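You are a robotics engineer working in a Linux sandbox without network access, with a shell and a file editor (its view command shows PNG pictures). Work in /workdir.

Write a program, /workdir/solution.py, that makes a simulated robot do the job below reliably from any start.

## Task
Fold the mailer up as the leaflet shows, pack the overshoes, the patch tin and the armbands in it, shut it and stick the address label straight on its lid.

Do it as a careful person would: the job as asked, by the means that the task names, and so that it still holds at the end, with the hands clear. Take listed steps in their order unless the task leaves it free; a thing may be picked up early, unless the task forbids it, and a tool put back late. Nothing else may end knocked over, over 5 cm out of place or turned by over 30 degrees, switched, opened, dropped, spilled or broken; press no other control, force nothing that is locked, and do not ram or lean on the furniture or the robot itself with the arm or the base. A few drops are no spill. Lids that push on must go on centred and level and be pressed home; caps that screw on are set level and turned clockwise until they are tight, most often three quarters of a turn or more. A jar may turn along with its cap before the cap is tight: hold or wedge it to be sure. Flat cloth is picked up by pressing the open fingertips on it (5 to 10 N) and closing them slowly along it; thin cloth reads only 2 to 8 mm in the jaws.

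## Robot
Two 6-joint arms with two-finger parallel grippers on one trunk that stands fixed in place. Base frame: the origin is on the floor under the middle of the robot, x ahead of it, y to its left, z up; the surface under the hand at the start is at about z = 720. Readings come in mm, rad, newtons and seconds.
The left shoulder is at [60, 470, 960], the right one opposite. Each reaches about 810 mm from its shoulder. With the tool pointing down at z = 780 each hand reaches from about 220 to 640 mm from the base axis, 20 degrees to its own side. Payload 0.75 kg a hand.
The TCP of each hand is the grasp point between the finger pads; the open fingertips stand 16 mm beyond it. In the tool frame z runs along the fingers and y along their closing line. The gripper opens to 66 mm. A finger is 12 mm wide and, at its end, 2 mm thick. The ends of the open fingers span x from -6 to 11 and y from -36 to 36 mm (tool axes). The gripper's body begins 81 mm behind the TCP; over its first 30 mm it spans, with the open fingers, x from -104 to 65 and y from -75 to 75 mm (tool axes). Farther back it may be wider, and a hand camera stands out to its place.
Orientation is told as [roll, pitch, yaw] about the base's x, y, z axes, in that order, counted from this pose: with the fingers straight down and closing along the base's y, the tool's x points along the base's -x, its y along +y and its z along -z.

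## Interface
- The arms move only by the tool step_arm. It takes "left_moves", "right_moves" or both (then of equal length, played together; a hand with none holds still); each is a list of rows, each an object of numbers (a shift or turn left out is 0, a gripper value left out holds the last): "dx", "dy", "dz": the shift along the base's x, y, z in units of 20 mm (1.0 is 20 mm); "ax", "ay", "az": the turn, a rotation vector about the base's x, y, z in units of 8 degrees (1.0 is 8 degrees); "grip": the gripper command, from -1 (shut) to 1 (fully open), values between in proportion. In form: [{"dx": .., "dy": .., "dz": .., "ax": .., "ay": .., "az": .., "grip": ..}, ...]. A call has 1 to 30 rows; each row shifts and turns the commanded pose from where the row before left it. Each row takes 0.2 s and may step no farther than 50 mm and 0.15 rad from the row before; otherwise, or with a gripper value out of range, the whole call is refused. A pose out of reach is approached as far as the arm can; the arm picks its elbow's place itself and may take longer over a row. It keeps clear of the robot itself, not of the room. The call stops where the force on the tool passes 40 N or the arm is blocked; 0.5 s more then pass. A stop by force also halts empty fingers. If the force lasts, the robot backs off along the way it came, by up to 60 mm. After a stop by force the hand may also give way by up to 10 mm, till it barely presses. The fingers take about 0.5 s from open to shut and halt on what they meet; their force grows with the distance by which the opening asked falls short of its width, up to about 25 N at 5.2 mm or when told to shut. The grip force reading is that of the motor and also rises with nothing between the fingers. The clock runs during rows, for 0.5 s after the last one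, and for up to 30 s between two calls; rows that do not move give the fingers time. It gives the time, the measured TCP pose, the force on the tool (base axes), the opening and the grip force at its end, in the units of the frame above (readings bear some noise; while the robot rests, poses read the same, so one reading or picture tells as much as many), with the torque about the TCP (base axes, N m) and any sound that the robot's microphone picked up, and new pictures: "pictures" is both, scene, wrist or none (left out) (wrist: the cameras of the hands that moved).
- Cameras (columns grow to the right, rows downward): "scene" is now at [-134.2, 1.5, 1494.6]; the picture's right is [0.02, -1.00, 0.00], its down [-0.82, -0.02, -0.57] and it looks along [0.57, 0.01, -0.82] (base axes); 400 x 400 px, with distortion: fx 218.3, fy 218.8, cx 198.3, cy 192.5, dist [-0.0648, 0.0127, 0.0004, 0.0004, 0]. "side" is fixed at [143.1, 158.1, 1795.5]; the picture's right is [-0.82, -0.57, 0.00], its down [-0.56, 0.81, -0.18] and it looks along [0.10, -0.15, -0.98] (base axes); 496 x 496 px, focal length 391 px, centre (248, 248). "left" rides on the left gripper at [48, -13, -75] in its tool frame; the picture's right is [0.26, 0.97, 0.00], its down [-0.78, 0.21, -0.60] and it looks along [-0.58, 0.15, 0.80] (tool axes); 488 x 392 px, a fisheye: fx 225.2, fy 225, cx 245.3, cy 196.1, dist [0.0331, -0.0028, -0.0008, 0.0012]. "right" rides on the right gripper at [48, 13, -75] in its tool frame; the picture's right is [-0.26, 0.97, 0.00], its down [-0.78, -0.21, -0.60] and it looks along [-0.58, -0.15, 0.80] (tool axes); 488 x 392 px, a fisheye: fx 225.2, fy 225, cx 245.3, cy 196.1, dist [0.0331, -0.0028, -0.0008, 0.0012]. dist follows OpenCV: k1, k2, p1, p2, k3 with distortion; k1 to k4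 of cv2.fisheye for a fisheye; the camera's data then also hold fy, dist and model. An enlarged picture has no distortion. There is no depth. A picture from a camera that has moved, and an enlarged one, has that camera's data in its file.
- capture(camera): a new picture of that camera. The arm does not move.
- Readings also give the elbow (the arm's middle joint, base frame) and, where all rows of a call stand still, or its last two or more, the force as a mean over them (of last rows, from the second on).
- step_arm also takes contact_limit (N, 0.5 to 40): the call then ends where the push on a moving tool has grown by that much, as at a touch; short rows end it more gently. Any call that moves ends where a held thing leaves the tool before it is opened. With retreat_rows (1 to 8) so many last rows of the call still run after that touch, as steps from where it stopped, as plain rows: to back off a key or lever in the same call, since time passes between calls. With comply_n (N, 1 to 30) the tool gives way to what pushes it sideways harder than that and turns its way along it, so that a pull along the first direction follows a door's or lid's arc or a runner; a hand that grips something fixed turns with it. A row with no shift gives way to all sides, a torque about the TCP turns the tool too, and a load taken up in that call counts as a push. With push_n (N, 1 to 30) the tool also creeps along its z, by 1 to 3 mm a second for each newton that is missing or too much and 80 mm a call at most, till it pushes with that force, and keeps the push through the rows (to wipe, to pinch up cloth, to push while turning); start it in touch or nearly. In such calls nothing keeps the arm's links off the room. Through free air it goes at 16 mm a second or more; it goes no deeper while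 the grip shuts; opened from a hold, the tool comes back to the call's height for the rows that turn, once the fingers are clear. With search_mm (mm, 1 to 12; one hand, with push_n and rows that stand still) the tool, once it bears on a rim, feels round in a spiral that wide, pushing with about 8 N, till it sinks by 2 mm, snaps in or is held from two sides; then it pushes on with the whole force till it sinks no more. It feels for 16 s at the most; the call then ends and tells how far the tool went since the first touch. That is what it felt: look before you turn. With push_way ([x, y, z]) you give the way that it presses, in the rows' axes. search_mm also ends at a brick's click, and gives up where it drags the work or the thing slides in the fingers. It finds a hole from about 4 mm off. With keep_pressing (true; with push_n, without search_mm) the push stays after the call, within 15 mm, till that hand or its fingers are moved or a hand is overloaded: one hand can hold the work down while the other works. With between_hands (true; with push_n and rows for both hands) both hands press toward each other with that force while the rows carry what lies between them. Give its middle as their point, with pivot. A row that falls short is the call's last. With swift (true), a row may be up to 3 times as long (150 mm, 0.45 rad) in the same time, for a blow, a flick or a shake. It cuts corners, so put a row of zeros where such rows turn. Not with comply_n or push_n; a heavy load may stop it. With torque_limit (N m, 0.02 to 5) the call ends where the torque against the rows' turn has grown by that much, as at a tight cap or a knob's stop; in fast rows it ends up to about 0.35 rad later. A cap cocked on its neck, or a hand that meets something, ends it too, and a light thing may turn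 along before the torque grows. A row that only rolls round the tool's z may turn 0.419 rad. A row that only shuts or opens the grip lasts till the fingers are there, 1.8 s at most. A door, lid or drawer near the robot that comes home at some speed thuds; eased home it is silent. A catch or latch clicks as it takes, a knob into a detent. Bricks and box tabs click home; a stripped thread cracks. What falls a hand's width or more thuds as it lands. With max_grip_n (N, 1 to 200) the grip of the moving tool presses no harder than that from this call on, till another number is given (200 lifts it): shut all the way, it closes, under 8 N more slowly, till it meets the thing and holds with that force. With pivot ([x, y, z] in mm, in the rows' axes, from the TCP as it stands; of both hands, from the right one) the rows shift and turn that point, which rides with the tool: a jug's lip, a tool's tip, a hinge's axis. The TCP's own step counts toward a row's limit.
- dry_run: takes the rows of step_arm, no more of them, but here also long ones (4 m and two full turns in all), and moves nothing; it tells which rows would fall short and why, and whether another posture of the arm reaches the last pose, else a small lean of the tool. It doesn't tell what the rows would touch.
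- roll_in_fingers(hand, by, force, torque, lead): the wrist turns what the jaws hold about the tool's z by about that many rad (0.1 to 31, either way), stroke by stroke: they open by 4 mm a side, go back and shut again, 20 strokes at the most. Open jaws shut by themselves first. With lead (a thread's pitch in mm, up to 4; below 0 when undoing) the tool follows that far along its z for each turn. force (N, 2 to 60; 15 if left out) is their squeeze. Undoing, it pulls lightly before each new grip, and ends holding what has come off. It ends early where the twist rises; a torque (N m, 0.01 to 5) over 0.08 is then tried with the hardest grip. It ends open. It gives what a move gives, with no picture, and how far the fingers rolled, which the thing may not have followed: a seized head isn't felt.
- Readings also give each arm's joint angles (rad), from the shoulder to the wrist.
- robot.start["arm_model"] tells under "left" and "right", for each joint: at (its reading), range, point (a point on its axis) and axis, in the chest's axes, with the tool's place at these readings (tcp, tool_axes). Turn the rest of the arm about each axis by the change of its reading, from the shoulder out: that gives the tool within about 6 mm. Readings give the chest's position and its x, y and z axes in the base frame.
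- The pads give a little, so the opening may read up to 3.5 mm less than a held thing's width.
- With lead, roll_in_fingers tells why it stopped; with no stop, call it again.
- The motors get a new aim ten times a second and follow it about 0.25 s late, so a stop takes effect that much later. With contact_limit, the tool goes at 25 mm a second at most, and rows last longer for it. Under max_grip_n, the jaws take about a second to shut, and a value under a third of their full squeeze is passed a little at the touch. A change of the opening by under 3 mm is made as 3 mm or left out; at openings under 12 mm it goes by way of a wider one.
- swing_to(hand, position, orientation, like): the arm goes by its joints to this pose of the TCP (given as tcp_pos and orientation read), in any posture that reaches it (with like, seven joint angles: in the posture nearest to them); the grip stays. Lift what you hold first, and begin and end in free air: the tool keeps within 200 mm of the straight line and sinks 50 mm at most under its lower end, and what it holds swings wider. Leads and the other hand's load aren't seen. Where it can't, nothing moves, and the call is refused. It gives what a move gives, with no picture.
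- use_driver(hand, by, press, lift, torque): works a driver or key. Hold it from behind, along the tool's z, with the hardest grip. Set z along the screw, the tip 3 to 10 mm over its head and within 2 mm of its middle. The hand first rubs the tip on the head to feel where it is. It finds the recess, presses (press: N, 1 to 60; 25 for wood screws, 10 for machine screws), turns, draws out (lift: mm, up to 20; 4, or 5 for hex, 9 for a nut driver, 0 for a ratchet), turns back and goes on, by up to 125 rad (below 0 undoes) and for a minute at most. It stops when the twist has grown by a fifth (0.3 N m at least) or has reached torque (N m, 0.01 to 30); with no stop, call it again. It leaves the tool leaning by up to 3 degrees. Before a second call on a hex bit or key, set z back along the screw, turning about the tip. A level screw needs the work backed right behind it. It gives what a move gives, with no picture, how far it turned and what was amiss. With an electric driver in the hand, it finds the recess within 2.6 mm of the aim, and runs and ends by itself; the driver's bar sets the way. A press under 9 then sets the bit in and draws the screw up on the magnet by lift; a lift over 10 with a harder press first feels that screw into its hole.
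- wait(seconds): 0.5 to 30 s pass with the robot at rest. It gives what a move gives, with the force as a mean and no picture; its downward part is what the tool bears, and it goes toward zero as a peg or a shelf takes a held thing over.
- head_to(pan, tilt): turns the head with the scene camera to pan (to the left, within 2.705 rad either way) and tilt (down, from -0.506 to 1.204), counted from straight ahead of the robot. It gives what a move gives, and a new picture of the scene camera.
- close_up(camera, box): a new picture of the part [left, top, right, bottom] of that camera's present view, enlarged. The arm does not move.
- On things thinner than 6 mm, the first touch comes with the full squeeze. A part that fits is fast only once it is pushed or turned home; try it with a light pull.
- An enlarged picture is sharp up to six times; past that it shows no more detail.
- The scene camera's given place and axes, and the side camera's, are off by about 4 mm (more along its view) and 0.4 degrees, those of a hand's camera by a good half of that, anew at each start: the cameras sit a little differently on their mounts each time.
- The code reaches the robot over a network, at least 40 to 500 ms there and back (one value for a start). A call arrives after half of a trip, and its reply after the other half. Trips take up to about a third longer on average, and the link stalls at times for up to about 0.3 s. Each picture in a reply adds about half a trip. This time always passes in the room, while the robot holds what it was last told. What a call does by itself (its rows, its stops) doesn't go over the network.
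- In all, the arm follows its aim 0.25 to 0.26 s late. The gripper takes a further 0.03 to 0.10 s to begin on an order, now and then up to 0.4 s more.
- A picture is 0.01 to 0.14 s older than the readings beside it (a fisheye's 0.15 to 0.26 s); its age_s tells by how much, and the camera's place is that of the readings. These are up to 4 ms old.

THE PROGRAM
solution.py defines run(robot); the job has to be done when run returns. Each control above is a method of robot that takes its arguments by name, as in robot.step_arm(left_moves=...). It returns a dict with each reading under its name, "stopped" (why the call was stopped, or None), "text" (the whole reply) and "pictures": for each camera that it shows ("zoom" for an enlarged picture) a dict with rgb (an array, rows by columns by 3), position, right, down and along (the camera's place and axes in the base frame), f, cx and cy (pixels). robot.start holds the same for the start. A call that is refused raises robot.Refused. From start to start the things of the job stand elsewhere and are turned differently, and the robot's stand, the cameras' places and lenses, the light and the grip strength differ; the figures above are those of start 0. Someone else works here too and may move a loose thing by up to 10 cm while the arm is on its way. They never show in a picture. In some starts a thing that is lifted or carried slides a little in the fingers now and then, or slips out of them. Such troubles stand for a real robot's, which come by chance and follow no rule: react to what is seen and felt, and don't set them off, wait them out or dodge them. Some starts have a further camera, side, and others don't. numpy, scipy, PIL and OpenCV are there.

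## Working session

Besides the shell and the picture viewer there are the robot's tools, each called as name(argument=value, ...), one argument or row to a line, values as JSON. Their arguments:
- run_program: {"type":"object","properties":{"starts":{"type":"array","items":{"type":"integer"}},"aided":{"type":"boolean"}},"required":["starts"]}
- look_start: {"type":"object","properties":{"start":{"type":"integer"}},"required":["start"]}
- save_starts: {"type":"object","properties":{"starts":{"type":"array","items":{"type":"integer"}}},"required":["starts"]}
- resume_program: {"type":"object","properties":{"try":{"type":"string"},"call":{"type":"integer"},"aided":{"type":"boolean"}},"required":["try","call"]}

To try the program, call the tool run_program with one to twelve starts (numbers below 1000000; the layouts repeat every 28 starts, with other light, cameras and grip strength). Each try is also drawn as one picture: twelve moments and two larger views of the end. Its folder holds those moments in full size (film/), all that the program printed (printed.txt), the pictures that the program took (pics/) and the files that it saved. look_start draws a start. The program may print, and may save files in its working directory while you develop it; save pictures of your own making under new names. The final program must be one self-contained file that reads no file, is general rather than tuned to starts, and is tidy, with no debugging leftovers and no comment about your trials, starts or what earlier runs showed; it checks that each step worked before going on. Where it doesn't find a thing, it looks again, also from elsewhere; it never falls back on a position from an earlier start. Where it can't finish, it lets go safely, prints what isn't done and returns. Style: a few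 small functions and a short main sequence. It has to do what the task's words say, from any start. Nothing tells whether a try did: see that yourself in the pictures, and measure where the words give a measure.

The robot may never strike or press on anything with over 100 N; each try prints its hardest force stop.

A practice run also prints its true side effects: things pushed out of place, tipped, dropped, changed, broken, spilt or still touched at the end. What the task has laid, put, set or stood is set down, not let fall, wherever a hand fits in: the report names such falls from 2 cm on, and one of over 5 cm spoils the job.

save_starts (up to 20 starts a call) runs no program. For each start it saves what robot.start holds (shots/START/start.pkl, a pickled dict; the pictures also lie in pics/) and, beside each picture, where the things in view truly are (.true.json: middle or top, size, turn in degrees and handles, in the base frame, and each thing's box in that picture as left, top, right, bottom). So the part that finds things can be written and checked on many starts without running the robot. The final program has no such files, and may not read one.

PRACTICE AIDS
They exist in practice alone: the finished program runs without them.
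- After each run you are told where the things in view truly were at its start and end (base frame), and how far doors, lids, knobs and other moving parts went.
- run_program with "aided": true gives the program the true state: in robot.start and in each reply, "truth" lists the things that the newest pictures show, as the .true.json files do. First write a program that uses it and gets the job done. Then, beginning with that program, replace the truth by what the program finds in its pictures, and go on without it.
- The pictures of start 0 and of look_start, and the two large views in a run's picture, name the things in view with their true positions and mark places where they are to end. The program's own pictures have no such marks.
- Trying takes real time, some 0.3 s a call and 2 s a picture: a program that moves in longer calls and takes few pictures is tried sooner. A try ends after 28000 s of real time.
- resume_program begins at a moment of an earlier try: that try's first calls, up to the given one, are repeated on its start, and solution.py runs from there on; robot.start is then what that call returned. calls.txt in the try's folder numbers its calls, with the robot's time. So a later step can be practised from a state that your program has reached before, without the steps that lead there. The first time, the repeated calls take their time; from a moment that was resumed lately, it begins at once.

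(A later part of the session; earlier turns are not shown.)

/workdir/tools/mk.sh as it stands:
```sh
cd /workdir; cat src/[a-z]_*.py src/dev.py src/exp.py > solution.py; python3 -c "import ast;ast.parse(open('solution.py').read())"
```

```bash
cd /workdir && cat src/d_box.py src/e_fold.py src/exp.py
```

```text
# ---------------------------------------------------------------- the mailer's panels

MID = 1.5       # height of the card's middle above the table


def both_halves(half):
    return half + [(-u, v) for u, v in half[::-1]]


def make_panels():
    """Each panel: its parent, a point on its crease, the crease's axis, and its outline as it lies flat."""
    panels = {
        "base": (None, (0, 0), (1, 0), both_halves([(93.3, -54), (93.3, 54)])),
        "front": ("base", (0, -54), (-1, 0), both_halves([(5.2, -107.1), (9.1, -111.1), (11.2, -116.7), (90, -116.7), (90, -54)])),
        "back": ("base", (0, 54), (1, 0), both_halves([(90, 54), (90, 117)])),
        "lid": ("back", (0, 117), (1, 0), both_halves([(82.3, 117), (82.3, 221.5)])),
        "flap": ("lid", (0, 221.5), (1, 0), both_halves([(77.2, 221.5), (77.1, 256.7), (75.6, 263.9), (71.7, 270.1), (64, 276), (55.8, 277.8)]))}
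    ear = [(90, 57), (135.5, 57), (139.3, 61.1), (139.3, 98.7), (114.8, 113), (90, 114.7)]
    sides = {
        "front ear": ("front", 90, [(u, -v) for u, v in ear]),
        "back ear": ("back", 90, ear),
        "wing": ("lid", 82.3, [(82.3, 119), (90.5, 120.6), (99.4, 124.3), (108, 130), (118.2, 139.8), (127.6, 151.5), (135.6, 164),
                               (135.5, 195.5), (82.3, 214.7)]),
        "outer": ("base", 93.3, [(93.3, -55.4), (156.6, -55.4), (156.6, 55.4), (93.3, 55.4)]),
        "top": ("outer", 156.6, [(156.6, -51.2), (163.2, -51), (163.2, 51), (156.6, 51.2)]),
        "inner": ("top", 163.2, [(163.2, -51), (223.5, -48), (223.5, 48), (163.2, 51)])}
    for hand, s in SIDE.items():
        for name, (parent, u, outline) in sides.items():
            panels[f"{hand} {name}"] = (parent if parent in panels else f"{hand} {parent}", (s * u, 0), (0, -s),
                                        [(s * a, b) for a, b in outline])
    return panels


PANELS = make_panels()


def panel_poses(place, angles):
    """For each panel, the frame that takes its flat coordinates (w = 0 on the card's middle) into the room."""
    poses = {"base": (place[0] + place[1] @ vec(0, 0, MID), place[1])}
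    for name, (parent, point, axis, _) in PANELS.items():
        if parent:
            p, R = poses[parent]
            fold = turn(np.radians(angles.get(name, 0.0)) * vec(*axis, 0))
            poses[name] = p + R @ (vec(*point, 0) - fold @ vec(*point, 0)), R @ fold
    return poses


MIRROR = np.diag([1.0, -1.0, 1.0])
OTHER = {"left": "right", "right": "left"}


def spot(rig, hand, point, aim, finger=0):
    """Fingertip pose at a point of the mailer, told as for the right hand and mirrored for the left.

    aim is as for tool(), with the lid's direction as azimuth 0; finger (1 or -1) puts that finger's inner edge there."""
    s, (at, B) = SIDE[hand], place_of(*rig.blank)
    R = aim if np.ndim(aim) == 2 else tool(*aim)
    R = rot_z(np.radians(rig.blank[2] + 90)) @ (R if s == 1 else MIRROR @ R @ MIRROR)
    return at + B @ (vec(*point) * [s, 1, 1]) - R[:, 1] * s * finger * rig.arms[hand].opening / 2, R


def arc(radius, angle, behind=0.0):
    """Distance from a crease and height of a point on a panel that has been raised by an angle."""
    a = np.radians(angle)
    return radius * np.cos(a) + behind * np.sin(a), MID + radius * np.sin(a) - behind * np.cos(a)


def on_panel(name, angles, u, v, w=0.0):
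    """Point of a right-hand panel in the mailer's frame, and the panel's turn in the axes of an aim."""
    p, R = panel_poses(place_of(0, 0, 0, 0), angles)[name]
    return p + R @ vec(u, v, w), rot_z(-np.pi / 2) @ R @ rot_z(np.pi / 2)


def outward(hand, point):
    """Level vector from a hand's shoulder to a point."""
    return (point - vec(60, -470 * SIDE[hand], 0)) * [1, 1, 0]


def shifted(pose, by):
    return pose[0] + by, pose[1]


def pressing(hand, pose, depth):
    """Where to aim so as to press down at a pose; a pressing arm creeps outward."""
    return shifted(pose, -depth * (vec(0, 0, 1) + 0.3 * unit(outward(hand, pose[0]))))


def touching(rig, hand, u, v, aim):
    """Pose of shut fingertips that rest on the flat card."""
    p, R = spot(rig, hand, (u, v, 3), aim)
    return p + [0, 0, 5 * abs(R[2, 0]) + 2.5 * abs(R[2, 1])], R


def press(rig, depth=12.0, **poses):
    """Come down on these poses from above and press."""
    rig.move(**{hand: [shifted(pose, vec(0, 0, z)) for z in (22, 5)] for hand, pose in poses.items()})
    rig.move(step=6, free=False, **{hand: pressing(hand, pose, depth) for hand, pose in poses.items()})


def backed(pose, mm):
    return shifted(pose, -mm * pose[1][:, 2])


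def leave(rig, hand, back=0.0, up=0.0):
    """Draw a hand back along its fingers and upward, and take it aside."""
    rig.move(step=15, **{hand: shifted(backed(rig.arms[hand].pose(), back), vec(0, 0, up))})
    rig.swing(**{hand: spot(rig, hand, (265, -40, 200), (0, 0, 60))})


def hold(rig, hand, u, v, aim, depth=12.0):
    """Press the card to the table with shut fingertips."""
    pose = touching(rig, hand, u, v, aim)
    rig.grip(**{hand: 0})
    rig.swing(**{hand: shifted(backed(pose, 50), vec(0, 0, 70))})
    press(rig, depth, **{hand: pose})


def drag(rig, goal, points):
    """Slide the mailer to a place with the shut fingertips of both hands, set on these points of it."""
    def tips(place):
        at, B = place_of(*place)
        return {hand: (at + B @ vec(*points[hand], 4), tool(0, 0, -90 * s)) for hand, s in SIDE.items()}

    rig.grip(left=0, right=0)
    start = tips(rig.blank)
    rig.swing(**{hand: shifted(pose, vec(0, 0, 100)) for hand, pose in start.items()})
    press(rig, 9, **start)
    first = {hand: rig.arms[hand].pose()[0] - start[hand][0] for hand in SIDE}
    way = [tips(place) for place in np.linspace(rig.blank, goal, 5)[1:]]
    rig.move(step=8, free=False, **{hand: [pressing(hand, w[hand], 9) for w in way] for hand in SIDE})
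    for _ in range(2):
        lag = {hand: (way[-1][hand][0] + first[hand] - rig.arms[hand].pose()[0]) * [1, 1, 0] for hand in SIDE}
        note('lag', lag)
        if max(np.linalg.norm(d) for d in lag.values()) > 3:
            rig.move(step=5, free=False, **{hand: shifted(rig.arms[hand].goal, lag[hand]) for hand in SIDE})
    rig.move(step=10, **{hand: [shifted(rig.arms[hand].pose(), vec(0, 0, z)) for z in (3, 60)] for hand in SIDE})
    rig.blank = np.array(goal, float)


def lift(rig, hand, height=40.0):
    """Raise a hand straight up from where it is."""
    rig.move(step=10, **{hand: shifted(rig.arms[hand].pose(), vec(0, 0, height))})


def pry(rig, hand, point, radius, aim, finger, upto=40, push=16.0):
    """Raise a flat panel by pushing on its edge. point(d, z) lies d from the crease at height z."""
    def at(d, z):
        return spot(rig, hand, point(d, z), aim, finger)
    rig.move(**{hand: [at(radius + 8, 30), at(radius + 8, 7)]})
    rig.settle(hand, within=2)
    rig.move(step=5, free=False, **{hand: [at(radius + 8, -3), at(radius - push, -2)]})
    rig.move(step=4, free=False, **{hand: [at(*(vec(*arc(radius, angle, 2)) - [push, 0])) for angle in range(8, upto + 1, 8)]})
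# ---------------------------------------------------------------- folding

def raise_back_wall(rig):
    """Pry the lid's left wing up, take it in the jaws and stand the back wall up by it."""
    def left(*args):
        return spot(rig, "left", *args)

    def wing(back, fold, depth=25):
        p, R = on_panel("right wing", {"back": back, "right wing": fold}, 82.3 + depth, 178)
        return left(p, R @ rot_z(np.radians(back / 10)) @ tool(90, 90, 0))

    rig.grip(left=66)
    rig.swing(left=left((145, 180, 70), (90, 12, 0), -1))
    hold(rig, "right", 30, 180, (70, 33, 70))
    look(rig)
    pry(rig, "left", lambda d, z: (82.3 + d, 180, z), 53.3, (90, 12, 0), -1)
    rig.move(left=[left((135, 180, 45), (90, 25, 0), -1), left((152, 180, 15), (90, 55, 0), -1)])
    look(rig)
    rig.move(left=left((148, 178, 4), (90, 55, 0), -1))
    rig.move(step=8, free=False, left=left((104, 178, 3), (90, 55, 0), -1))
    lift(rig, "right")
    hold(rig, "right", 20, -5, (0, 10, -90))
    look(rig)
    rig.move(step=5, free=False, jaws={"left": 14}, left=wing(0, 44))
    rig.grip(left=0)
    rig.move(step=10, free=False, left=[wing(b, 44 - 0.8 * b) for b in range(10, 81, 10)])
    rig.call("wait", seconds=8)
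    rig.move(step=10, free=False, left=[wing(65, -10), wing(50, 0)])
    rig.grip(left=25)
    rig.angles["back"] = 38
    rig.move(left=wing(50, 3, 85))
    leave(rig, "left", 20, 30)
    leave(rig, "right", 20, 80)


def on_wall(rig, wall, angle, u, radius, aim, finger=0):
    """Pose of the left fingertips on the outer face of the front or back wall."""
    v = (54 + radius) * (1 if wall == "back" else -1)
    return spot(rig, "left", on_panel(wall, {wall: angle}, u, v, -5)[0], aim, finger)


def raise_front_wall(rig):
    """Pry the front wall up at its notch and push it upright."""
    def edge(d, z, u=0):
        return spot(rig, "left", (u, -54 - d, z), (58, 19, -90), -1)

    rig.grip(left=62)
    rig.swing(left=edge(58, 110))
    hold(rig, "right", 8, 5, (102, 36, -103), 20)
    look(rig)
    pry(rig, "left", lambda d, z: (0, -54 - d, z), 52, (58, 19, -90), -1, push=13)
    rep(rig,'pried','left',-1)
    rig.move(left=[edge(60, 45), edge(69, 35, 52), edge(69, 9, 52)])
    look(rig)
    rig.move(step=6, free=False, jaws={"left": 40}, left=[edge(*vec(*arc(63, a)) - (4 - a / 8, 14), 52) for a in (25, 40, 55, 70, 85, 103)])
    rig.call("wait", seconds=2)
    rep(rig,'up','left',-1)
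    rig.move(left=[edge(20, 50, 52), edge(50, 50, 52), edge(50, 90, 52)])
    rig.angles["front"] = 50
    leave(rig, "right", 20, 80)


def set_crease(rig, wall, way, last):
    """Push a wall far over and keep it there, so that it will stand upright by itself."""
    arm = rig.arms["left"]
    rig.move(step=10, free=False, left=way)
    rep(rig, 'over', 'left')
    for depth in (12, 20, 26, 30):
        across = np.clip(last[0] - arm.pose()[0], -8, 8) + arm.goal[0] - last[0]
        rig.move(step=5, free=False, left=shifted(last, vec(*across[:2], -depth)))
        rep(rig, depth, 'left')
    rig.call("wait", seconds=8)
    rep(rig, 'held', 'left')
    rig.move(step=8, free=False, left=shifted(arm.pose(), vec(0, 0, 15)))
    rep(rig, 'eased', 'left')
    rig.move(step=15, free=False, left=way[-3::-1])
    rig.angles[wall] = 88


def crease_walls(rig):
    def way():
        return [on_wall(rig, "back", *w) for w in (
            (50, 66, 122, (102, 55, 130)), (75, 66, 115, (113, 52, 143)), (90, 64, 110, (120, 49, 147)), (105, 62, 100, (123, 47, 147)),
            (120, 60, 86, (121, 40, 150)), (133, 58, 70, (119, 37, 153)), (143, 56, 58, (118, 31, 156)))]

    outside = on_wall(rig, "back", 28, 165, 135, (90, 64, 90))
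    rig.grip(left=0)
    rig.swing(left=shifted(outside, vec(0, 0, 40)))
    hold(rig, "right", 0, -28, (0, 29, -120), 16)
    look(rig)
    rig.move(step=10, left=[outside, on_wall(rig, "back", 28, 66, 135, (90, 64, 90))])
    rig.move(step=10, free=False, left=way()[:4])
    rig.call("wait", seconds=2)
    rig.move(step=15, left=way()[2::-1])
    lift(rig, "right", 25)
    hold(rig, "right", 152, -20, (30, 40, 75), 22)
    look(rig)
    set_crease(rig, "back", way(), on_wall(rig, "back", 152, 55, 57, (110, 29, 155)))
    leave(rig, "left", 120)
    look(rig); checkpoint(rig,'back')
    rig.grip(left=34)
    way = [on_wall(rig, "front", a, 42, r, (5, lean, -85), -1) for a, r, lean in (
        (38, 62, 10), (55, 55, 12), (75, 52, 15), (100, 52, 20), (125, 54, 25), (140, 56, 28))]
    rig.swing(left=shifted(way[0], vec(0, 0, 70)))
    rig.move(left=way[0])
    set_crease(rig, "front", way, on_wall(rig, "front", 152, 42, 56, (5, 28, -85), -1))
    leave(rig, "left", 0, 90)
    leave(rig, "right", 20, 80)


# the fingertips' way round an ear: the wall's and the ear's angle, their place on the ear, and their aim
EAR_WAYS = {
    "back": ((84, -36, 44, 38, (104, 34, 95)), (85, 0, 44, 38, (80, 30, 82)), (86, 35, 43, 34, (75, 29, 88)), (85, 70, 42, 30, (70, 37, 79)),
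             (80, 105, 41, 28, (69, 48, 62)), (72, 135, 40, 28, (67, 56, 63)), (67, 158, 40, 28, (67, 59, 60))),
    "front": tuple((tilt, angle, 41, height, (100, 9, 180)) for tilt, angle, height in (
        (84, -36, 38), (85, 0, 34), (86, 35, 30), (85, 70, 28), (80, 105, 28), (72, 135, 28), (67, 158, 28)))}


def on_ear(rig, hand, wall, tilt, angle, radius, height, aim):
    """Pose of the fingertips on the outer face of an ear."""
    name, v = f"right {wall} ear", (54 + height) * (1 if wall == "back" else -1)
    return spot(rig, hand, on_panel(name, {wall: tilt, name: angle}, 90 + radius, v, -6)[0], aim)


def fold_ear(rig, hand, wall):
    """Swing an ear round its crease and keep it there for a while."""
    way = [on_ear(rig, hand, wall, *w) for w in EAR_WAYS[wall]]
    over = [on_ear(rig, hand, wall, tilt, angle, 50, 62, aim) for tilt, angle, _, _, aim in EAR_WAYS[wall][2::-1]]
    rig.swing(**{hand: shifted(over[0], vec(0, 0, 50))})
    rig.move(step=15, **{hand: over + way[:1]})
    rig.move(step=8, free=False, **{hand: way[1:]})
    rig.call("wait", seconds=6)
    rep(rig,wall+' ear',hand)
    rig.move(step=12, **{hand: way[-2:1:-1] + [shifted(over[0], vec(0, 0, 50))]})
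    rig.angles[f"{hand} {wall} ear"] = 90
    look(rig)


def brace(rig, hand):
    """Press the base down with a hand that also keeps the front and back wall from tipping inward."""
    way = [spot(rig, hand, point, (90, 25, -90)) for point in ((60, -52, 140), (32, -40, 55), (25, -27, 20), (25, -15, 12), (25, -15, 5))]
    rig.grip(**{hand: 0})
    rig.swing(**{hand: way[0]})
    rig.move(step=12, **{hand: way[1:3]})
    rig.move(step=4, jaws={hand: 30}, **{hand: way[3]})
    rig.move(step=6, free=False, **{hand: pressing(hand, way[4], 16)})
    return way


def set_walls_upright(rig):
    back = [on_wall(rig, "back", a, u, 108, (112, 60, 121)) for a, u in ((52, 170), (52, 63), (93, 63))]
    front = [on_wall(rig, "front", a, u, 48, (100, 35, 91)) for a, u in ((45, 130), (45, 72), (92, 72))]
    for way in (front, back):
        leave(rig, "left", 20, 30)
        rig.swing(left=shifted(way[0], vec(0, 0, 50)))
        rig.move(step=10, free=False, left=way + way[1::-1])
    rig.angles.update(back=90, front=90)
    look(rig)


def fold_ears(rig):
    for hand in ("right", "left"):
        way = brace(rig, OTHER[hand])
        look(rig)
        rig.grip(**{hand: 0})
        for wall in EAR_WAYS:
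            fold_ear(rig, hand, wall)
        leave(rig, hand, 20, 30)
        rig.move(step=10, jaws={OTHER[hand]: 0}, **{OTHER[hand]: way[3]})
        rig.move(**{OTHER[hand]: way[2::-1]})
        leave(rig, OTHER[hand])
def run(robot):
    robot=Recorder(robot); rig=restore(robot,'029_start9','dragged')
    try:
        raise_front_wall(rig); look(rig); checkpoint(rig,'front1')
        assert rig.angles['front']>25
        crease_walls(rig); look(rig); checkpoint(rig,'walls')
        fold_ears(rig); look(rig); checkpoint(rig,'ears')
    except Exception: print(traceback.format_exc()[-400:])
    finally: dev_save()
```

```bash
cd /workdir && cat src/dev.py tools/fake.py tools/last.sh tools/trace.py
```

```text
# ---------------------------------------------------------------- development harness
import pickle, time, traceback, os, copy
np.set_printoptions(precision=1, suppress=True, linewidth=200)
LOG = []; NOTE = []
def note(*a):
    NOTE.append(f"[{BASE + len(LOG)}] " + " ".join(str(x) for x in a))
BASE = 0
class Recorder:
    def __init__(s, robot):
        s._r = robot; s.start = robot.start; s.Refused = robot.Refused
    def __getattr__(s, name):
        def f(**kw):
            t = time.time(); r = getattr(s._r, name)(**kw)
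            LOG.append((name, kw, r, time.time() - t))
            extra = [l for l in r['text'].split('\n') if not l.startswith(('left_', 'right_', 'time', 'chest', 'head', 'left joints', 'right joints', 'taken', 'truth')) and 'of its own' not in l]
            if extra or r['stopped']: note('  TEXT', extra, r['stopped'])
            return r
        return f
def dev_save():
    pickle.dump(LOG, open('log.pkl', 'wb')); open('notes.txt', 'w').write('\n'.join(NOTE) + '\n')
def checkpoint(rig, name):
    r = rig.robot; rig.robot = None
    pickle.dump((BASE + len(LOG), rig.__dict__ | {'arms': {h: a.__dict__ for h, a in rig.arms.items()}}), open(f'cp_{name}.pkl', 'wb')); rig.robot = r
    note('CHECKPOINT', name); print('cp', name, BASE + len(LOG))
def restore(robot, run, name):
    global BASE
    BASE, d = pickle.load(open(f'/workdir/runs/{run}/cp_{name}.pkl', 'rb'))
    rig = Rig.__new__(Rig); rig.__dict__.update(d); rig.robot = robot
    for h, a in d['arms'].items():
        arm = Arm.__new__(Arm); arm.__dict__.update(a); rig.arms[h] = arm
    return rig
def dbg(rig, point, half=130, cam='side', tag=''):
    """debug picture; also notes the truth"""
    if cam == 'side':
        pic = rig.side; u, v = project(pic, point); w = max(42, pic['f'] * half / ((point - pic['position']) @ pic['along']))
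        u, v = np.clip([u, v], w, 496 - w)
        r = rig.call('close_up', camera='side', box=[int(u - w), int(v - w), int(u + w), int(v + w)])
    else:
        scene_zoom(rig, point, half); r = LOG[-1][2]
    note(tag, truth_line(r))
    return r
def truth_line(r):
    T = r.get('truth') or []
    sh = lambda n: ''.join(w[0].upper() if w in ('left', 'right') else w[:2] for w in n.split()[1:])
    return ' '.join([f"{sh(t['name'])}={t['now']:.0f}" for t in T if 'now' in t and abs(t['now']) > 0.6] + [f"{t['name']}@{t['centre']},{t['yaw']},{t.get('tilt')}" for t in T if t['name'] == 'mailer'])
def true_state(rig, tag=None, half=150):
    """box pose (calibrated frame) and hinge angles from the truth of a side zoom"""
    r = dbg(rig, vec(*rig.blank[:2], 760), half, tag=tag or '')
    T = {t['name']: t for t in r['truth']}
    piv = {'mailer': (0, 0), 'mailer front wall': (0, -54), 'mailer back wall': (0, 54), 'mailer left outer wall': (-93.3, 0), 'mailer right outer wall': (93.3, 0)}
    have = [n for n in piv if n in T]
    if 'mailer' in T:
        m = T['mailer']
        f = lambda x: np.r_[np.concatenate([(rot_z(np.radians(x[2]))[:2, :2] @ piv[n] + x[:2] - np.array(T[n].get('pivot', T[n]['centre'])[:2])) for n in have]), x[2] - m['yaw']]
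        x = least_squares(f, np.r_[m['centre'][:2], m['yaw']]).x
        if not hasattr(rig, 'true_off'): rig.true_off = rig.blank - x; note('true_off', rig.true_off)
        rig.blank = x + rig.true_off
    rig.true_things = getattr(rig, 'true_things', {}) | {t[0]: t for t in true_things(r['truth'])}
    rig.true = getattr(rig, 'true', {}) | {TRUE_NAMES[n[7:]]: t['now'] for n, t in T.items() if 'now' in t}
    return rig.true
TRUE_NAMES = {'front wall': 'front', 'back wall': 'back', 'lid': 'lid', 'tuck flap': 'flap'}
for _h in SIDE:
    for _a, _b in (('front ear',) * 2, ('back ear',) * 2, ('lid wing', 'wing'), ('outer wall', 'outer'), ('wall top', 'top'), ('inner wall', 'inner')):
        TRUE_NAMES[f'{_h} {_a}'] = f'{_h} {_b}'
PARTS = {'rail': ((-26, -75, -127), (19, 75, -95)), 'd405': ((-112, -23, -152), (-58, 23, -100)), 'mount': ((-58, -15, -166), (-24, 15, -116)),
         'fish': ((33, -24, -104), (61, 24, -80)), 'stalk': ((16, -21, -126), (56, 21, -101)), 'motor': ((-32, -37, -186), (24, 37, -127)), 'wrist': ((-38, -36, -250), (30, 36, -186))}
def _surf(lo, hi, d=12):
    g = np.stack(np.meshgrid(*[np.linspace(a, b, max(2, int((b - a) / d) + 1)) for a, b in zip(lo, hi)], indexing='ij'), -1).reshape(-1, 3)
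    return g[((g == lo) | (g == hi)).any(1)]
PART_PTS = {k: _surf(*v) for k, v in PARTS.items()}
def finger_pts(gap, s):
    out = []
    for d in list(np.arange(0, 71, 3.5)) + [82, 95]:
        e = min(d, 68)
        for x in np.linspace(-4.85 - .36 * e, 4.85 + .2 * e, 4):
            for y in (min(.1 * d, 7), 2.5 + .42 * e): out.append((x, s * (gap / 2 + y), -d))
    return np.array(out)
def box_dist(P, lo, hi):
    q = np.abs(P - (np.array(lo) + hi) / 2) - (np.array(hi) - lo) / 2
    return np.linalg.norm(np.maximum(q, 0), axis=-1) + np.minimum(q.max(-1), 0)
def poly_dist(P, poly):
    A = np.array(poly, float); B = np.roll(A, -1, 0); d = B - A
    w = P[:, None, :2] - A; t = np.clip((w * d).sum(-1) / (d * d).sum(-1), 0, 1)
    e = np.linalg.norm(w - t[..., None] * d, axis=-1).min(1)
    cross = ((A[:, 1] > P[:, None, 1]) != (B[:, 1] > P[:, None, 1])) & (P[:, None, 0] < A[:, 0] + w[..., 1] * d[:, 0] / (d[:, 1] + 1e-9))
    return np.hypot(np.where(cross.sum(1) % 2, 0, e), np.maximum(np.abs(P[:, 2]) - 1.5, 0))
def clearances(poses, gaps, qs=None, panels=None, things=(), fingers=False, only=None, far=30):
    """poses: hand -> fingertip pose. Returns sorted list of (distance, what)"""
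    out = []; W = {}
    for h, (p, R) in poses.items():
        W[h] = {k: v @ R.T + p for k, v in PART_PTS.items()}
        W[h]['finger'] = np.vstack([finger_pts(gaps[h], s) for s in (1, -1)]) @ R.T + p
        if qs and qs.get(h) is not None:
            pts = chain(h, qs[h])[2]; d = unit(pts[3] - pts[2]); a = unit(np.cross(d, [0, 0, 1])); b = np.cross(d, a)
            W[h]['fore'] = np.array([pts[2] + t * (pts[3] - pts[2]) + 36 * (i * a + j * b) for t in np.linspace(0, 1, 16) for i, j in ((1, 0), (-1, 0), (0, 1), (0, -1), (.8, .8), (-.8, .8), (.8, -.8), (-.8, -.8))])
    pc = {n: (p + R @ vec(*np.mean(PANELS[n][3], 0), 0), np.linalg.norm(np.array(PANELS[n][3]) - np.mean(PANELS[n][3], 0), axis=1).max()) for n, (p, R) in (panels or {}).items()}
    for h in (only or poses):
        for k, P in W[h].items():
            m = P.mean(0); rad = np.linalg.norm(P - m, axis=1).max() + far
            if k != 'finger': out.append((P[:, 2].min() - TABLE, f'{h} {k}-table'))
            if m[0] - rad < 182 and m[2] - rad < 835: out.append((box_dist(P, (-400, -700, 800), (182, 700, 835)).min(), f'{h} {k}-deck'))
            for n, c, size, yaw in things:
                if P[:, 2].min() < c[2] + size[2] / 2 + far and np.linalg.norm(m - c) < rad + np.linalg.norm(size) / 2:
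                    out.append((box_dist((P - c) @ rot_z(np.radians(yaw)), -np.array(size) / 2, np.array(size) / 2).min(), f'{h} {k}-{n}'))
            if panels and (fingers or k != 'finger'):
                for n, (p, R) in panels.items():
                    if np.linalg.norm(m - pc[n][0]) < rad + pc[n][1]:
                        L = (P - p) @ R; L = L[np.abs(L[:, 2]) < far + 2]
                        if len(L): out.append((poly_dist(L, PANELS[n][3]).min(), f'{h} {k}-{n}'))
            for o, (p, R) in poses.items():
                if o != h and np.linalg.norm(m - p + 125 * R[:, 2]) < rad + 135:
                    L = (P - p) @ R
                    for k2, (lo, hi) in PARTS.items(): out.append((box_dist(L, lo, hi).min(), f'{h} {k}-{o} {k2}'))
    if len(poses) == 2 and np.linalg.norm(poses['left'][0] - poses['right'][0]) < 200:
        out.append((np.linalg.norm(W['left']['finger'][::3, None] - W['right']['finger'][None, ::3], axis=-1).min(), 'finger-finger'))
    return sorted(out)
def true_things(T):
    out = []
    for t in T:
        if t['name'] in ('overshoes', 'patch tin', 'armbands', 'small order board', 'label feeder'): out.append((t['name'], np.array(t['centre']), t['size'], t['yaw']))
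    return out
FINGERS = True
def caller():
    import sys
    f = sys._getframe(2); st = []; sw = f.f_code.co_name == 'swing'
    while f:
        if f.f_code.co_name not in ('_checked', 'move', 'swing', 'run', '<module>', 'settle', 'one', 'f') and 'sol' in f.f_code.co_filename: st.append(f'{f.f_code.co_name}:{f.f_lineno}')
        f = f.f_back
    return '<'.join(st[:2]) + (' swing' if sw else '')
_play = Rig.play
def _checked(self, paths, jaws={}, **args):
    worst = {}; who = caller()
    n = len(next(iter(paths.values())))
    for k in sorted(set(list(range(0, n, 2)) + [n - 1])):
        qs = {h: paths[h][k] if h in paths else a.q for h, a in self.arms.items()}
        for d, w in clearances({h: a.pose(qs[h]) for h, a in self.arms.items()}, {h: a.opening + (jaws.get(h, a.opening) - a.opening) * k / n for h, a in self.arms.items()}, qs, panels=panel_poses(place_of(*self.blank), self.angles) if hasattr(self,'angles') and self.blank is not None else None, things=list(getattr(self, 'true_things', {}).values()), only=list(paths), far=8, fingers=who.endswith('swing'))[:3]:
            if d < 6 and not ('finger-' in w and w.split('-')[1] in ('overshoes', 'patch tin', 'armbands', 'small order board')): worst[w] = min(worst.get(w, 99), round(d))
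    for h, P in paths.items():
        m = min(abs(q[4]) for q in P)
        if m < 0.15: worst[h + ' q5'] = round(float(m), 2)
    if worst: note('  CLEAR', who, {k.replace('right','R').replace('left','L'): v for k, v in worst.items()})
    return _play(self, paths, jaws, **args)
if globals().get('CHECK', True): Rig.play = _checked
def where(rig, hand, finger=0):
    a = rig.arms[hand]; p, R = a.pose(); at, B = place_of(*rig.blank)
    return B.T @ (p + R[:, 1] * SIDE[hand] * finger * a.gap / 2 - at) * [SIDE[hand], 1, 1]
def rep(rig, tag, hand=None, finger=0, half=170):
    if hand: note(tag, where(rig, hand, finger), rig.arms[hand].force, round(rig.arms[hand].gap, 1))
    return true_state(rig, '     ' if hand else tag, half)
def look(rig, tag='look'):
    rig.angles = true_state(rig, tag, 200)
def obstacles(rig):
    out = []
    for n in ('small order board', 'label feeder'):
        _, c, size, yaw = rig.true_things[n]
        P = np.array([[1, 1], [1, -1], [-1, -1], [-1, 1]]) * np.array(size[:2]) / 2 @ rot_z(np.radians(yaw))[:2, :2].T + c[:2]
        out.append(rim(P, 5.0)[0][:, :2])
    return out
def place_at(rig, x):
    board, feeder = obstacles(rig)
    def edge(P, s):
        d = np.maximum(np.abs(P[:, 0] - x) - 55, 0)
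        return (s * P[:, 1] + 1.5 * d).min() * s
    hi, lo = edge(board, 1) - 226, edge(feeder, -1) + 226
    m = min(45, (hi - lo) / 2)
    return vec(x, np.clip(0, lo + m, hi - m), -90)

_joints = Arm.joints
def _joints2(self, pose, near=None):
    q = _joints(self, pose, near); e = np.degrees(apart(self.pose(q), pose)[1])
    if e > 6: note('  CLEAR', caller(), {self.hand[0].upper() + ' leant': -round(e)})
    return q
Arm.joints = _joints2
"""offline check of the moves: python3 tools/fake.py 'code using rig' layouts..."""
import sys,pickle,subprocess,collections,multiprocessing
subprocess.run('sh /workdir/tools/mk.sh',shell=True,cwd='/workdir')
src=open('/workdir/solution.py').read(); exec(compile(src,'/workdir/solution.py','exec'))
sys.path.insert(0,'/workdir/tools'); from layouts import things as lay_things, rect
def _play(self,paths,jaws={},**a):
    for h,P in paths.items():
        arm=self.arms[h]; arm.q=arm.aim=P[-1]; p,R=arm.pose()
        if p[2]<TABLE+3:
            q=arm.solve(vec(p[0],p[1],TABLE+3),R,arm.q)
            if q is not None: arm.q=q
        self.rows+=len(P)/len(paths)
    for h,mm in jaws.items(): self.arms[h].opening=self.arms[h].gap=mm
Arm.learn=lambda s:None
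def _call(s,name,**k):
    for a in s.arms.values(): a.gap=a.opening
    s.rows+=k.get('seconds',0)*5+4
Rig.call=_call
def look(rig,*a,**k): pass
def rep(*a,**k): pass
def checkpoint(*a): pass
def one(arg):
    code,s=arg; NOTE.clear()
    class R: start=pickle.load(open(f'/workdir/shots/{s}/start.pkl','rb'))
    rig=Rig(R); T,o=lay_things(s); rig.true_things=o; rig.angles={}; rig.rows=0; rig.T=T
    rig.blank=vec(*T['mailer']['centre'][:2],T['mailer']['yaw'])
    for h,a in rig.arms.items(): a.q=a.aim=a.joints(REST[h]); a.goal=REST[h]
    try: exec(code,globals(),{'rig':rig,'s':s})
    except Trouble as e: note('  CLEAR',caller_of(e),{'TROUBLE '+str(e)[:30]:-99})
    return s,list(NOTE),rig.rows/5
def caller_of(e): return '>'.join(f'{f.name}:{f.lineno}' for f in [f for f in traceback.extract_tb(e.__traceback__) if f.name not in('move','swing','joints','<dictcomp>','<module>','one')][-2:])
if __name__=='__main__':
    L=[int(x) for x in sys.argv[2:]] or [0,3,9,12,20,27]
    with multiprocessing.Pool() as P: res=P.map(one,[(sys.argv[1],s) for s in L])
    W=collections.defaultdict(lambda:collections.defaultdict(list))
    for s,notes,t in res:
        for n in notes:
            if 'CLEAR' in n:
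                head,d=n.split('CLEAR ')[1].split(' {',1)
                for k,v in eval('{'+d).items(): W[head][k].append((v,s))
    for head,d in W.items(): print(head,'; '.join(f"{k} {min(v)[0]}@{min(v)[1]}x{len({s for _,s in v})}" for k,v in d.items()))
    print('time',round(max(t for _,_,t in res)))
cd /workdir; d=runs/$(ls runs|tail -1); echo $d; cat $d/notes.txt | cut -c1-220 | sed 's/mailer@//' | awk '{ if ($0 ~ /^\[[0-9]+\]       /) { sub(/^\[[0-9]+\] +/," | "); printf "%s", $0 } else printf "\n%s", $0 } END {print ""}'
"""python3 tools/trace.py run cpRun cpName a b : fingertip places in the box frame for logged calls a..b"""
import sys,pickle
CHECK=False
src=open('/workdir/solution.py').read(); exec(compile(src,'/workdir/solution.py','exec'))
run_,cprun,cp,a,b=sys.argv[1:6]
rig=restore(None,cprun,cp); L=pickle.load(open(f'/workdir/runs/{run_}/log.pkl','rb'))
for k,(name,kw,r,t) in enumerate(L):
    n=BASE+k+1
    if int(a)<=n<=int(b) and 'left_tcp_pos' in r:
        out=[]
        for h,arm in rig.arms.items():
            arm.read(r); p,R=arm.pose(); at,B=place_of(*rig.blank)
            f=[B.T@(p+R[:,1]*s*arm.gap/2-at) for s in (1,-1)]
            out.append(f"{h[0]} {f[0] if arm.gap<2 else str(f[0])+str(f[1])} F{arm.force}")
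        print(n,name[:4],[f"{k[0]}{len(v)}" for k,v in kw.items() if 'moves' in k],round(r['time_s'],1),*out)
```

```bash
cd /workdir && cat src/c_vis.py
```

```text
# ---------------------------------------------------------------- cameras and edges

AXES = ("right", "down", "along")


def project(pic, points):
    """Pixel positions of points."""
    d = np.asarray(points, float) - pic["position"]
    x, y, z = (d @ pic[k] for k in AXES)
    k = pic.get("dist")
    if pic.get("model") == "fisheye":
        r = np.hypot(x, y) + 1e-9
        t = np.arctan2(r, z)
        s = t * (1 + t**2 * (k[0] + t**2 * (k[1] + t**2 * (k[2] + t**2 * k[3])))) / r
    else:
        z = np.maximum(z, 1e-3)
        r2 = np.minimum((x * x + y * y) / (z * z), 3.0)
        s = (1.0 if k is None else 1 + r2 * (k[0] + r2 * k[1])) / z
    return np.stack([pic["cx"] + pic["f"] * s * x, pic["cy"] + pic.get("fy", pic["f"]) * s * y], -1)


def nudged(pic, by):
    """The same picture with its camera shifted (mm) and turned (degrees)."""
    R = turn(np.radians(by[3:6]))
    return {**pic, "position": pic["position"] + by[:3], **{k: R @ pic[k] for k in AXES}}


def carried(pic, pose):
    """A picture whose camera is given in the frame 'pose', with the camera in the outer frame."""
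    return {**pic, "position": pose[0] + pose[1] @ pic["position"], **{k: pose[1] @ pic[k] for k in AXES}}


def inverse(pose):
    return -pose[1].T @ pose[0], pose[1].T


def sample(image, at):
    """Image values at pixel positions; NaN outside."""
    if image.ndim == 3:
        return np.stack([sample(image[..., k], at) for k in range(image.shape[2])], -1)
    return map_coordinates(image, [at[..., 1], at[..., 0]], order=1, cval=np.nan)


def smooth(pic):
    if "smooth" not in pic:
        pic["smooth"] = cv2.GaussianBlur(pic["rgb"].astype(np.float32), (0, 0), 0.7)
    return pic["smooth"]


def tealness(rgb):
    """About 0.25 on the card, near 0 on grey and black things, about -0.35 on wood."""
    return (rgb[..., 1] - rgb[..., 0]) / (rgb[..., 1] + rgb[..., 0] + 12)


def seek_edges(pic, points, along, outward, reach, score):
    """Search across model edges for the best step in the picture: its place, the direction searched, and success."""
    at = project(pic, points)
    t = project(pic, points + along) - at
    n = unit(np.c_[t[:, 1], -t[:, 0]])
    n *= np.where(((project(pic, points + outward) - at) * n).sum(1) < 0, -1, 1)[:, None]
    s = np.arange(-reach - 3, reach + 3.1, 0.5)
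    strip = sample(smooth(pic), at[:, None] + s[:, None] * n[:, None])
    s = s[6:-6]
    step = np.nan_to_num(score(strip[:, :-12], strip[:, 4:-8], strip[:, 8:-4], strip[:, 12:]))
    step *= 1 - 0.4 * np.abs(s) / reach
    best = step.max(1)
    weight = np.maximum(step - 0.6 * best[:, None], 0) * (np.abs(s - s[step.argmax(1), None]) < 2)
    return at + ((weight @ s) / (weight.sum(1) + 1e-9))[:, None] * n, n, best > 1


def card_to_wood(deep, inner, outer, far):
    return (tealness(inner) - tealness(outer)) / 0.1 * (tealness(deep) > 0.08) * (tealness(far) < -0.12)


def dark_to_light(deep, inner, outer, far):
    return np.linalg.norm(outer - inner, axis=-1) / 10 * (deep.max(-1) < 100) * (outer.max(-1) > inner.max(-1))


def fit_edges(views, guess, spread, reaches, score):
    """Fit parameters to edges. views(x) lists (picture, points, along, outward); spread is the guess's uncertainty.

    Gives the parameters, the square root of their information, and the count of edge points that agree."""
    x = guess = np.array(guess, float)
    for reach in reaches:
        found = [seek_edges(*view, reach, score) for view in views(x)]

        def misfit(x):
            off = [((project(view[0], view[1][ok]) - at[ok]) * n[ok]).sum(1) for view, (at, n, ok) in zip(views(x), found)]
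            return np.concatenate(off)

        for _ in range(3):
            off = misfit(x)
            slope = np.stack([(misfit(x + 0.01 * e) - off) / 0.01 for e in np.eye(len(x))], 1)
            weight = 1 / np.sqrt(1 + (off / max(0.5, reach / 5)) ** 2)
            A = np.vstack([slope * weight[:, None], np.diag(1 / np.asarray(spread, float))])
            x = x - np.linalg.lstsq(A, np.r_[off * weight, (x - guess) / spread], rcond=None)[0]
    return x, np.linalg.qr(slope * weight[:, None], mode="r"), int((np.abs(misfit(x)) < 1).sum())


def top_view(pic, xs, ys, z):
    """The picture as seen from above on a level plane, indexed [x, y]."""
    x, y = np.meshgrid(xs, ys, indexing="ij")
    return sample(smooth(pic), project(pic, np.stack([x, y, np.full_like(x, z)], -1)))


def scene_zoom(rig, point, half):
    """An enlarged picture of the head's camera around a point, with its calibrated pose."""
    whole = rig.scene
    u, v = project(whole, point)
    size = whole["rgb"].shape[0]
    w = np.clip(whole["f"] * half / ((point - whole["position"]) @ whole["along"]), size / 12, size / 2)
    u, v = np.clip([u, v], w, size - w)
    box = [int(round(k)) for k in (u - w, v - w, u + w, v + w)]
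    return nudged(rig.call("close_up", camera="scene", box=box)["pictures"]["zoom"], rig.scene_error)


def hand_picture(rig, hand):
    """A picture of a hand's camera, with the camera given from the fingertips in tool axes."""
    reply = rig.call("wait", seconds=0.5)
    pic = rig.call("capture", camera=hand)["pictures"][hand]
    R = Rotation.from_euler("xyz", reply[hand + "_orientation"]).as_matrix() @ DOWN
    return carried(pic, inverse((reply[hand + "_tcp_pos"] + R @ TIP, R)))


def hand_look(rig, hand):
    """A picture of a hand's camera, with its calibrated pose."""
    arm = rig.arms[hand]
    pic = nudged(hand_picture(rig, hand), arm.mount)
    return carried(pic, arm.pose())


# ---------------------------------------------------------------- the flat blank, and calibration on it

SHEET = 722.0   # height at which the flat card's edges show
HALF_CUT = [(0, -106), (5.2, -107.1), (9.1, -111.1), (11.2, -116.7), (90, -116.7), (92, -114.5), (114.7, -113),
            (139.3, -98.6), (139.3, -61.1), (135.5, -57), (156.7, -55.4), (156.8, -51.2), (223.4, -48), (223.5, -39),
            (226.4, -36.5), (226.4, -20), (223.5, -17), (223.5, 17), (226.4, 20), (226.4, 36.5), (223.5, 39),
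            (223.4, 48), (156.8, 51.2), (156.7, 55.4), (135.5, 57), (139.3, 61.1), (139.3, 98.8), (114.8, 113),
            (91.7, 114.7), (90.5, 120.6), (99.4, 124.3), (108, 130), (118.2, 139.8), (127.6, 151.5), (135.6, 164),
            (135.5, 195.5), (82.8, 214.7), (82.6, 221.6), (77.2, 222), (77.1, 256.7), (75.6, 263.9), (71.7, 270.1),
            (64, 276), (55.8, 277.8)]
CUT = np.array(HALF_CUT + [(-u, v) for u, v in HALF_CUT[:0:-1]], float)
SLOTS = [np.array([(84.1, 17.1), (84.1, 39.5), (88.8, 39.5), (88.8, 17.1)]) * [a, b] for a in (1, -1) for b in (1, -1)]


def place_of(x, y, yaw, z=TABLE):
    """Frame of the mailer: u to its right, v toward the lid, w up from the table; yaw in degrees."""
    return vec(x, y, z), rot_z(np.radians(yaw))


def rim(polygon, step=4.0, hole=False):
    """Points along a flat polygon's sides, with the sides' directions and outward normals."""
    after = np.roll(polygon, -1, 0)
    sense = np.sign((polygon[:, 0] * after[:, 1] - after[:, 0] * polygon[:, 1]).sum()) * (-1 if hole else 1)
    rows = []
    for a, b in zip(polygon, after):
        n, t = int(np.linalg.norm(b - a) / step), unit(b - a)
        rows += [[(*(a + (k + 0.5) / n * (b - a)), 0), (*t, 0), (t[1] * sense, -t[0] * sense, 0)] for k in range(n)]
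    return np.array(rows).transpose(1, 0, 2)


def put(edges, pose):
    return edges[0] @ pose[1].T + pose[0], edges[1] @ pose[1].T, edges[2] @ pose[1].T


BLANK_EDGES = np.concatenate([rim(CUT)] + [rim(slot, hole=True) for slot in SLOTS], 1)


def finger_edges(gap):
    """The three straight outlines of each finger that its camera sees, from the fingertips."""
    lines = [((4.87, 2.5, 0), (8.2, 16.8, -40), (1, 1, 0)), ((4.87, 0, 0), (-9.7, 0, 0), (0, -1, 1)),
             ((-4.84, 0, 0), (-17.9, 4.9, -50), (-1, -1, 0))]
    rows = [np.array([vec(*a) + t * vec(*d) + [0, gap / 2, 0], unit(vec(*d)), unit(vec(*n))]) * [1, s, 1]
            for s in (1, -1) for a, d, n in lines for t in np.linspace(0.15, 0.9, 7)]
    return np.array(rows).transpose(1, 0, 2)


def search_blank(pic):
    """Rough place of the flat blank in a picture, and how well it fits."""
    xs, ys = np.arange(-100.0, 900, 5), np.arange(-700.0, 700, 5)
    teal = np.nan_to_num(tealness(top_view(pic, xs, ys, SHEET)))
    votes = ((teal > 0.08) * 1.0 - (teal < -0.12)).astype(np.float32)
    best = (-np.inf,)
    for yaw in range(-180, 180, 3):
        shape = np.zeros((129, 129), np.uint8)
        corners = CUT @ rot_z(np.radians(yaw))[:2, :2].T / 5 + 64
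        cv2.fillPoly(shape, [np.round(corners[:, ::-1] * 16).astype(np.int32)], 1, shift=4)
        pattern = 2.0 * shape - cv2.dilate(shape, np.ones((7, 7), np.uint8))
        match = cv2.matchTemplate(votes, pattern.astype(np.float32), cv2.TM_CCORR) / np.abs(pattern).sum()
        i, j = np.unravel_index(match.argmax(), match.shape)
        best = max(best, (match[i, j], xs[i + 64], ys[j + 64], yaw))
    return vec(*best[1:]), best[0]


def fit_blank(pics, guess, reaches=(10, 5, 3)):
    def views(x):
        return [(pic, *put(BLANK_EDGES, place_of(*x, SHEET))) for pic in pics]
    x, _, count = fit_edges(views, guess, [20, 20, 8], reaches, card_to_wood)
    return x, count


def camera_on_blank(pics, blank, spread, reaches):
    """Pose of a camera in the blank's frame, from its pictures of the blank, and that pose's weight."""
    pics = [carried(pic, inverse(place_of(*blank, SHEET))) for pic in pics]
    x, weight, count = fit_edges(lambda x: [(nudged(pic, x), *BLANK_EDGES) for pic in pics], np.zeros(6), spread,
                                 reaches, card_to_wood)
    return (nudged(pics[0], x), weight) if count > 70 else None


def camera_misfit(pic, blank, seen):
    pic = carried(pic, inverse(place_of(*blank, SHEET)))
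    axes, seen_axes = (np.stack([p[k] for k in AXES], 1) for p in (pic, seen[0]))
    off = np.r_[pic["position"] - seen[0]["position"], np.degrees(turn_of(axes @ seen_axes.T))]
    noise = np.diag([0.3, 0.3, 0.3, 0.1, 0.1, 0.1]) ** 2 + np.linalg.inv(seen[1].T @ seen[1] + 1e-6 * np.eye(6))
    return np.linalg.solve(np.linalg.cholesky(noise), off)


def solve_errors(rig, blank, scene_pics, shots):
    """One fit of the blank's place and of the errors of both arms and all cameras. shots: (hand, q, gap, picture)."""
    scene = camera_on_blank(scene_pics, blank, [8, 8, 8, 0.8, 0.8, 0.8], (6, 3, 3))
    seen, mounts = [], {}
    for hand, arm in rig.arms.items():
        own = [(q, gap, pic) for h, q, gap, pic in shots if h == hand]
        mounts[hand] = fit_edges(lambda x: [(nudged(pic, x), *finger_edges(gap)) for _, gap, pic in own], np.zeros(6),
                                 [4, 4, 4, 0.3, 0.3, 0.3], (14, 6, 3), dark_to_light)[:2]
        for q, _, pic in own:
            fit = camera_on_blank([carried(nudged(pic, mounts[hand][0]), arm.pose(q))], blank, [15, 15, 15, 5, 5, 5],
                                  (40, 25, 12, 6, 3, 3))
            if fit:
                seen.append((hand, q, pic, fit))
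    if scene is None or any(sum(s[0] == hand for s in seen) < 4 for hand in SIDE):
        return None
    spread = np.r_[[30, 30, 10], [4, 4, 4, 0.4, 0.4, 0.4], ([1.5, 1, 1, 4, 3, 3] + [4] * 3 + [0.5] * 3 + [3] * 3 + [0.3] * 3) * 2]
    start = np.r_[blank, np.zeros(42)]

    def misfit(x):
        out = [(x - start) / spread, camera_misfit(nudged(scene_pics[0], x[3:9]), x[:3], scene)]
        for k, (hand, arm) in enumerate(rig.arms.items()):
            arm.set_errors(x[9 + 18 * k:27 + 18 * k])
            out.append(mounts[hand][1] @ (arm.mount - mounts[hand][0]) / 2)
        for hand, q, pic, fit in seen:
            arm = rig.arms[hand]
            out.append(camera_misfit(carried(nudged(pic, arm.mount), arm.pose(q)), x[:3], fit))
        return np.concatenate(out)

    x = least_squares(misfit, start, x_scale=spread, max_nfev=8).x
    x = least_squares(misfit, x, x_scale=spread, loss="soft_l1", f_scale=2, max_nfev=8).x
    left_over = np.sqrt(np.mean(misfit(x)[len(x):] ** 2))
    rig.scene_error = x[3:9]
    note("calibration", len(seen), round(left_over, 2), x[:9], "\n", x[9:27], "\n", x[27:])
    return x[:3] if left_over < 3 else None


REST = {"left": (vec(270, 470, 960), tool()), "right": (vec(270, -470, 960), tool())}
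# fingertips from the blank's middle (x, y to the hand's own side, z), and the tool's azimuth, lean and yaw
SURVEY = [((70, 170, 170), (0, 0, 0)), ((40, 130, 130), (110, 35, 60)), ((30, 90, 110), (70, 22, 110)),
          ((60, 150, 120), (120, 45, 140)), ((110, 130, 150), (10, 30, 40)), ((90, 100, 120), (60, 20, -30)),
          ((40, 170, 200), (60, 0, 70))]


def calibrate(rig):
    """Find the blank and take the arms' and cameras' errors from pictures of it."""
    rig.swing(**REST)
    rig.scene = rig.call("head_to", pan=0.0, tilt=1.0)["pictures"]["scene"]
    rig.scene_error = np.zeros(6)
    blank, match = search_blank(scene_zoom(rig, vec(380, 0, TABLE), 480))
    note("search", blank, match)
    at, R = place_of(*blank)
    blank, _ = fit_blank([scene_zoom(rig, at + R @ vec(0, 80, 0), 290)], blank)
    tiles = [scene_zoom(rig, at + R @ vec(u, v, 0), 150) for u, v in ((-120, 10), (120, 10), (0, 190))]
    shots = []
    for hand, s in SIDE.items():
        for (x, y, z), (toward, lean, yaw) in SURVEY:
            goal = vec(320 + x, 0.5 * blank[1] - s * y, TABLE + z), tool(s * toward, lean, s * yaw)
            if rig.arms[hand].solve(*goal) is not None:
                rig.swing(**{hand: goal})
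                pic = hand_picture(rig, hand)
                shots.append((hand, rig.arms[hand].q, rig.arms[hand].gap, pic))
        rig.swing(**{hand: REST[hand]})
    blank = solve_errors(rig, blank, tiles, shots)
    for arm in rig.arms.values():
        arm.goal = arm.pose()
    return blank
```

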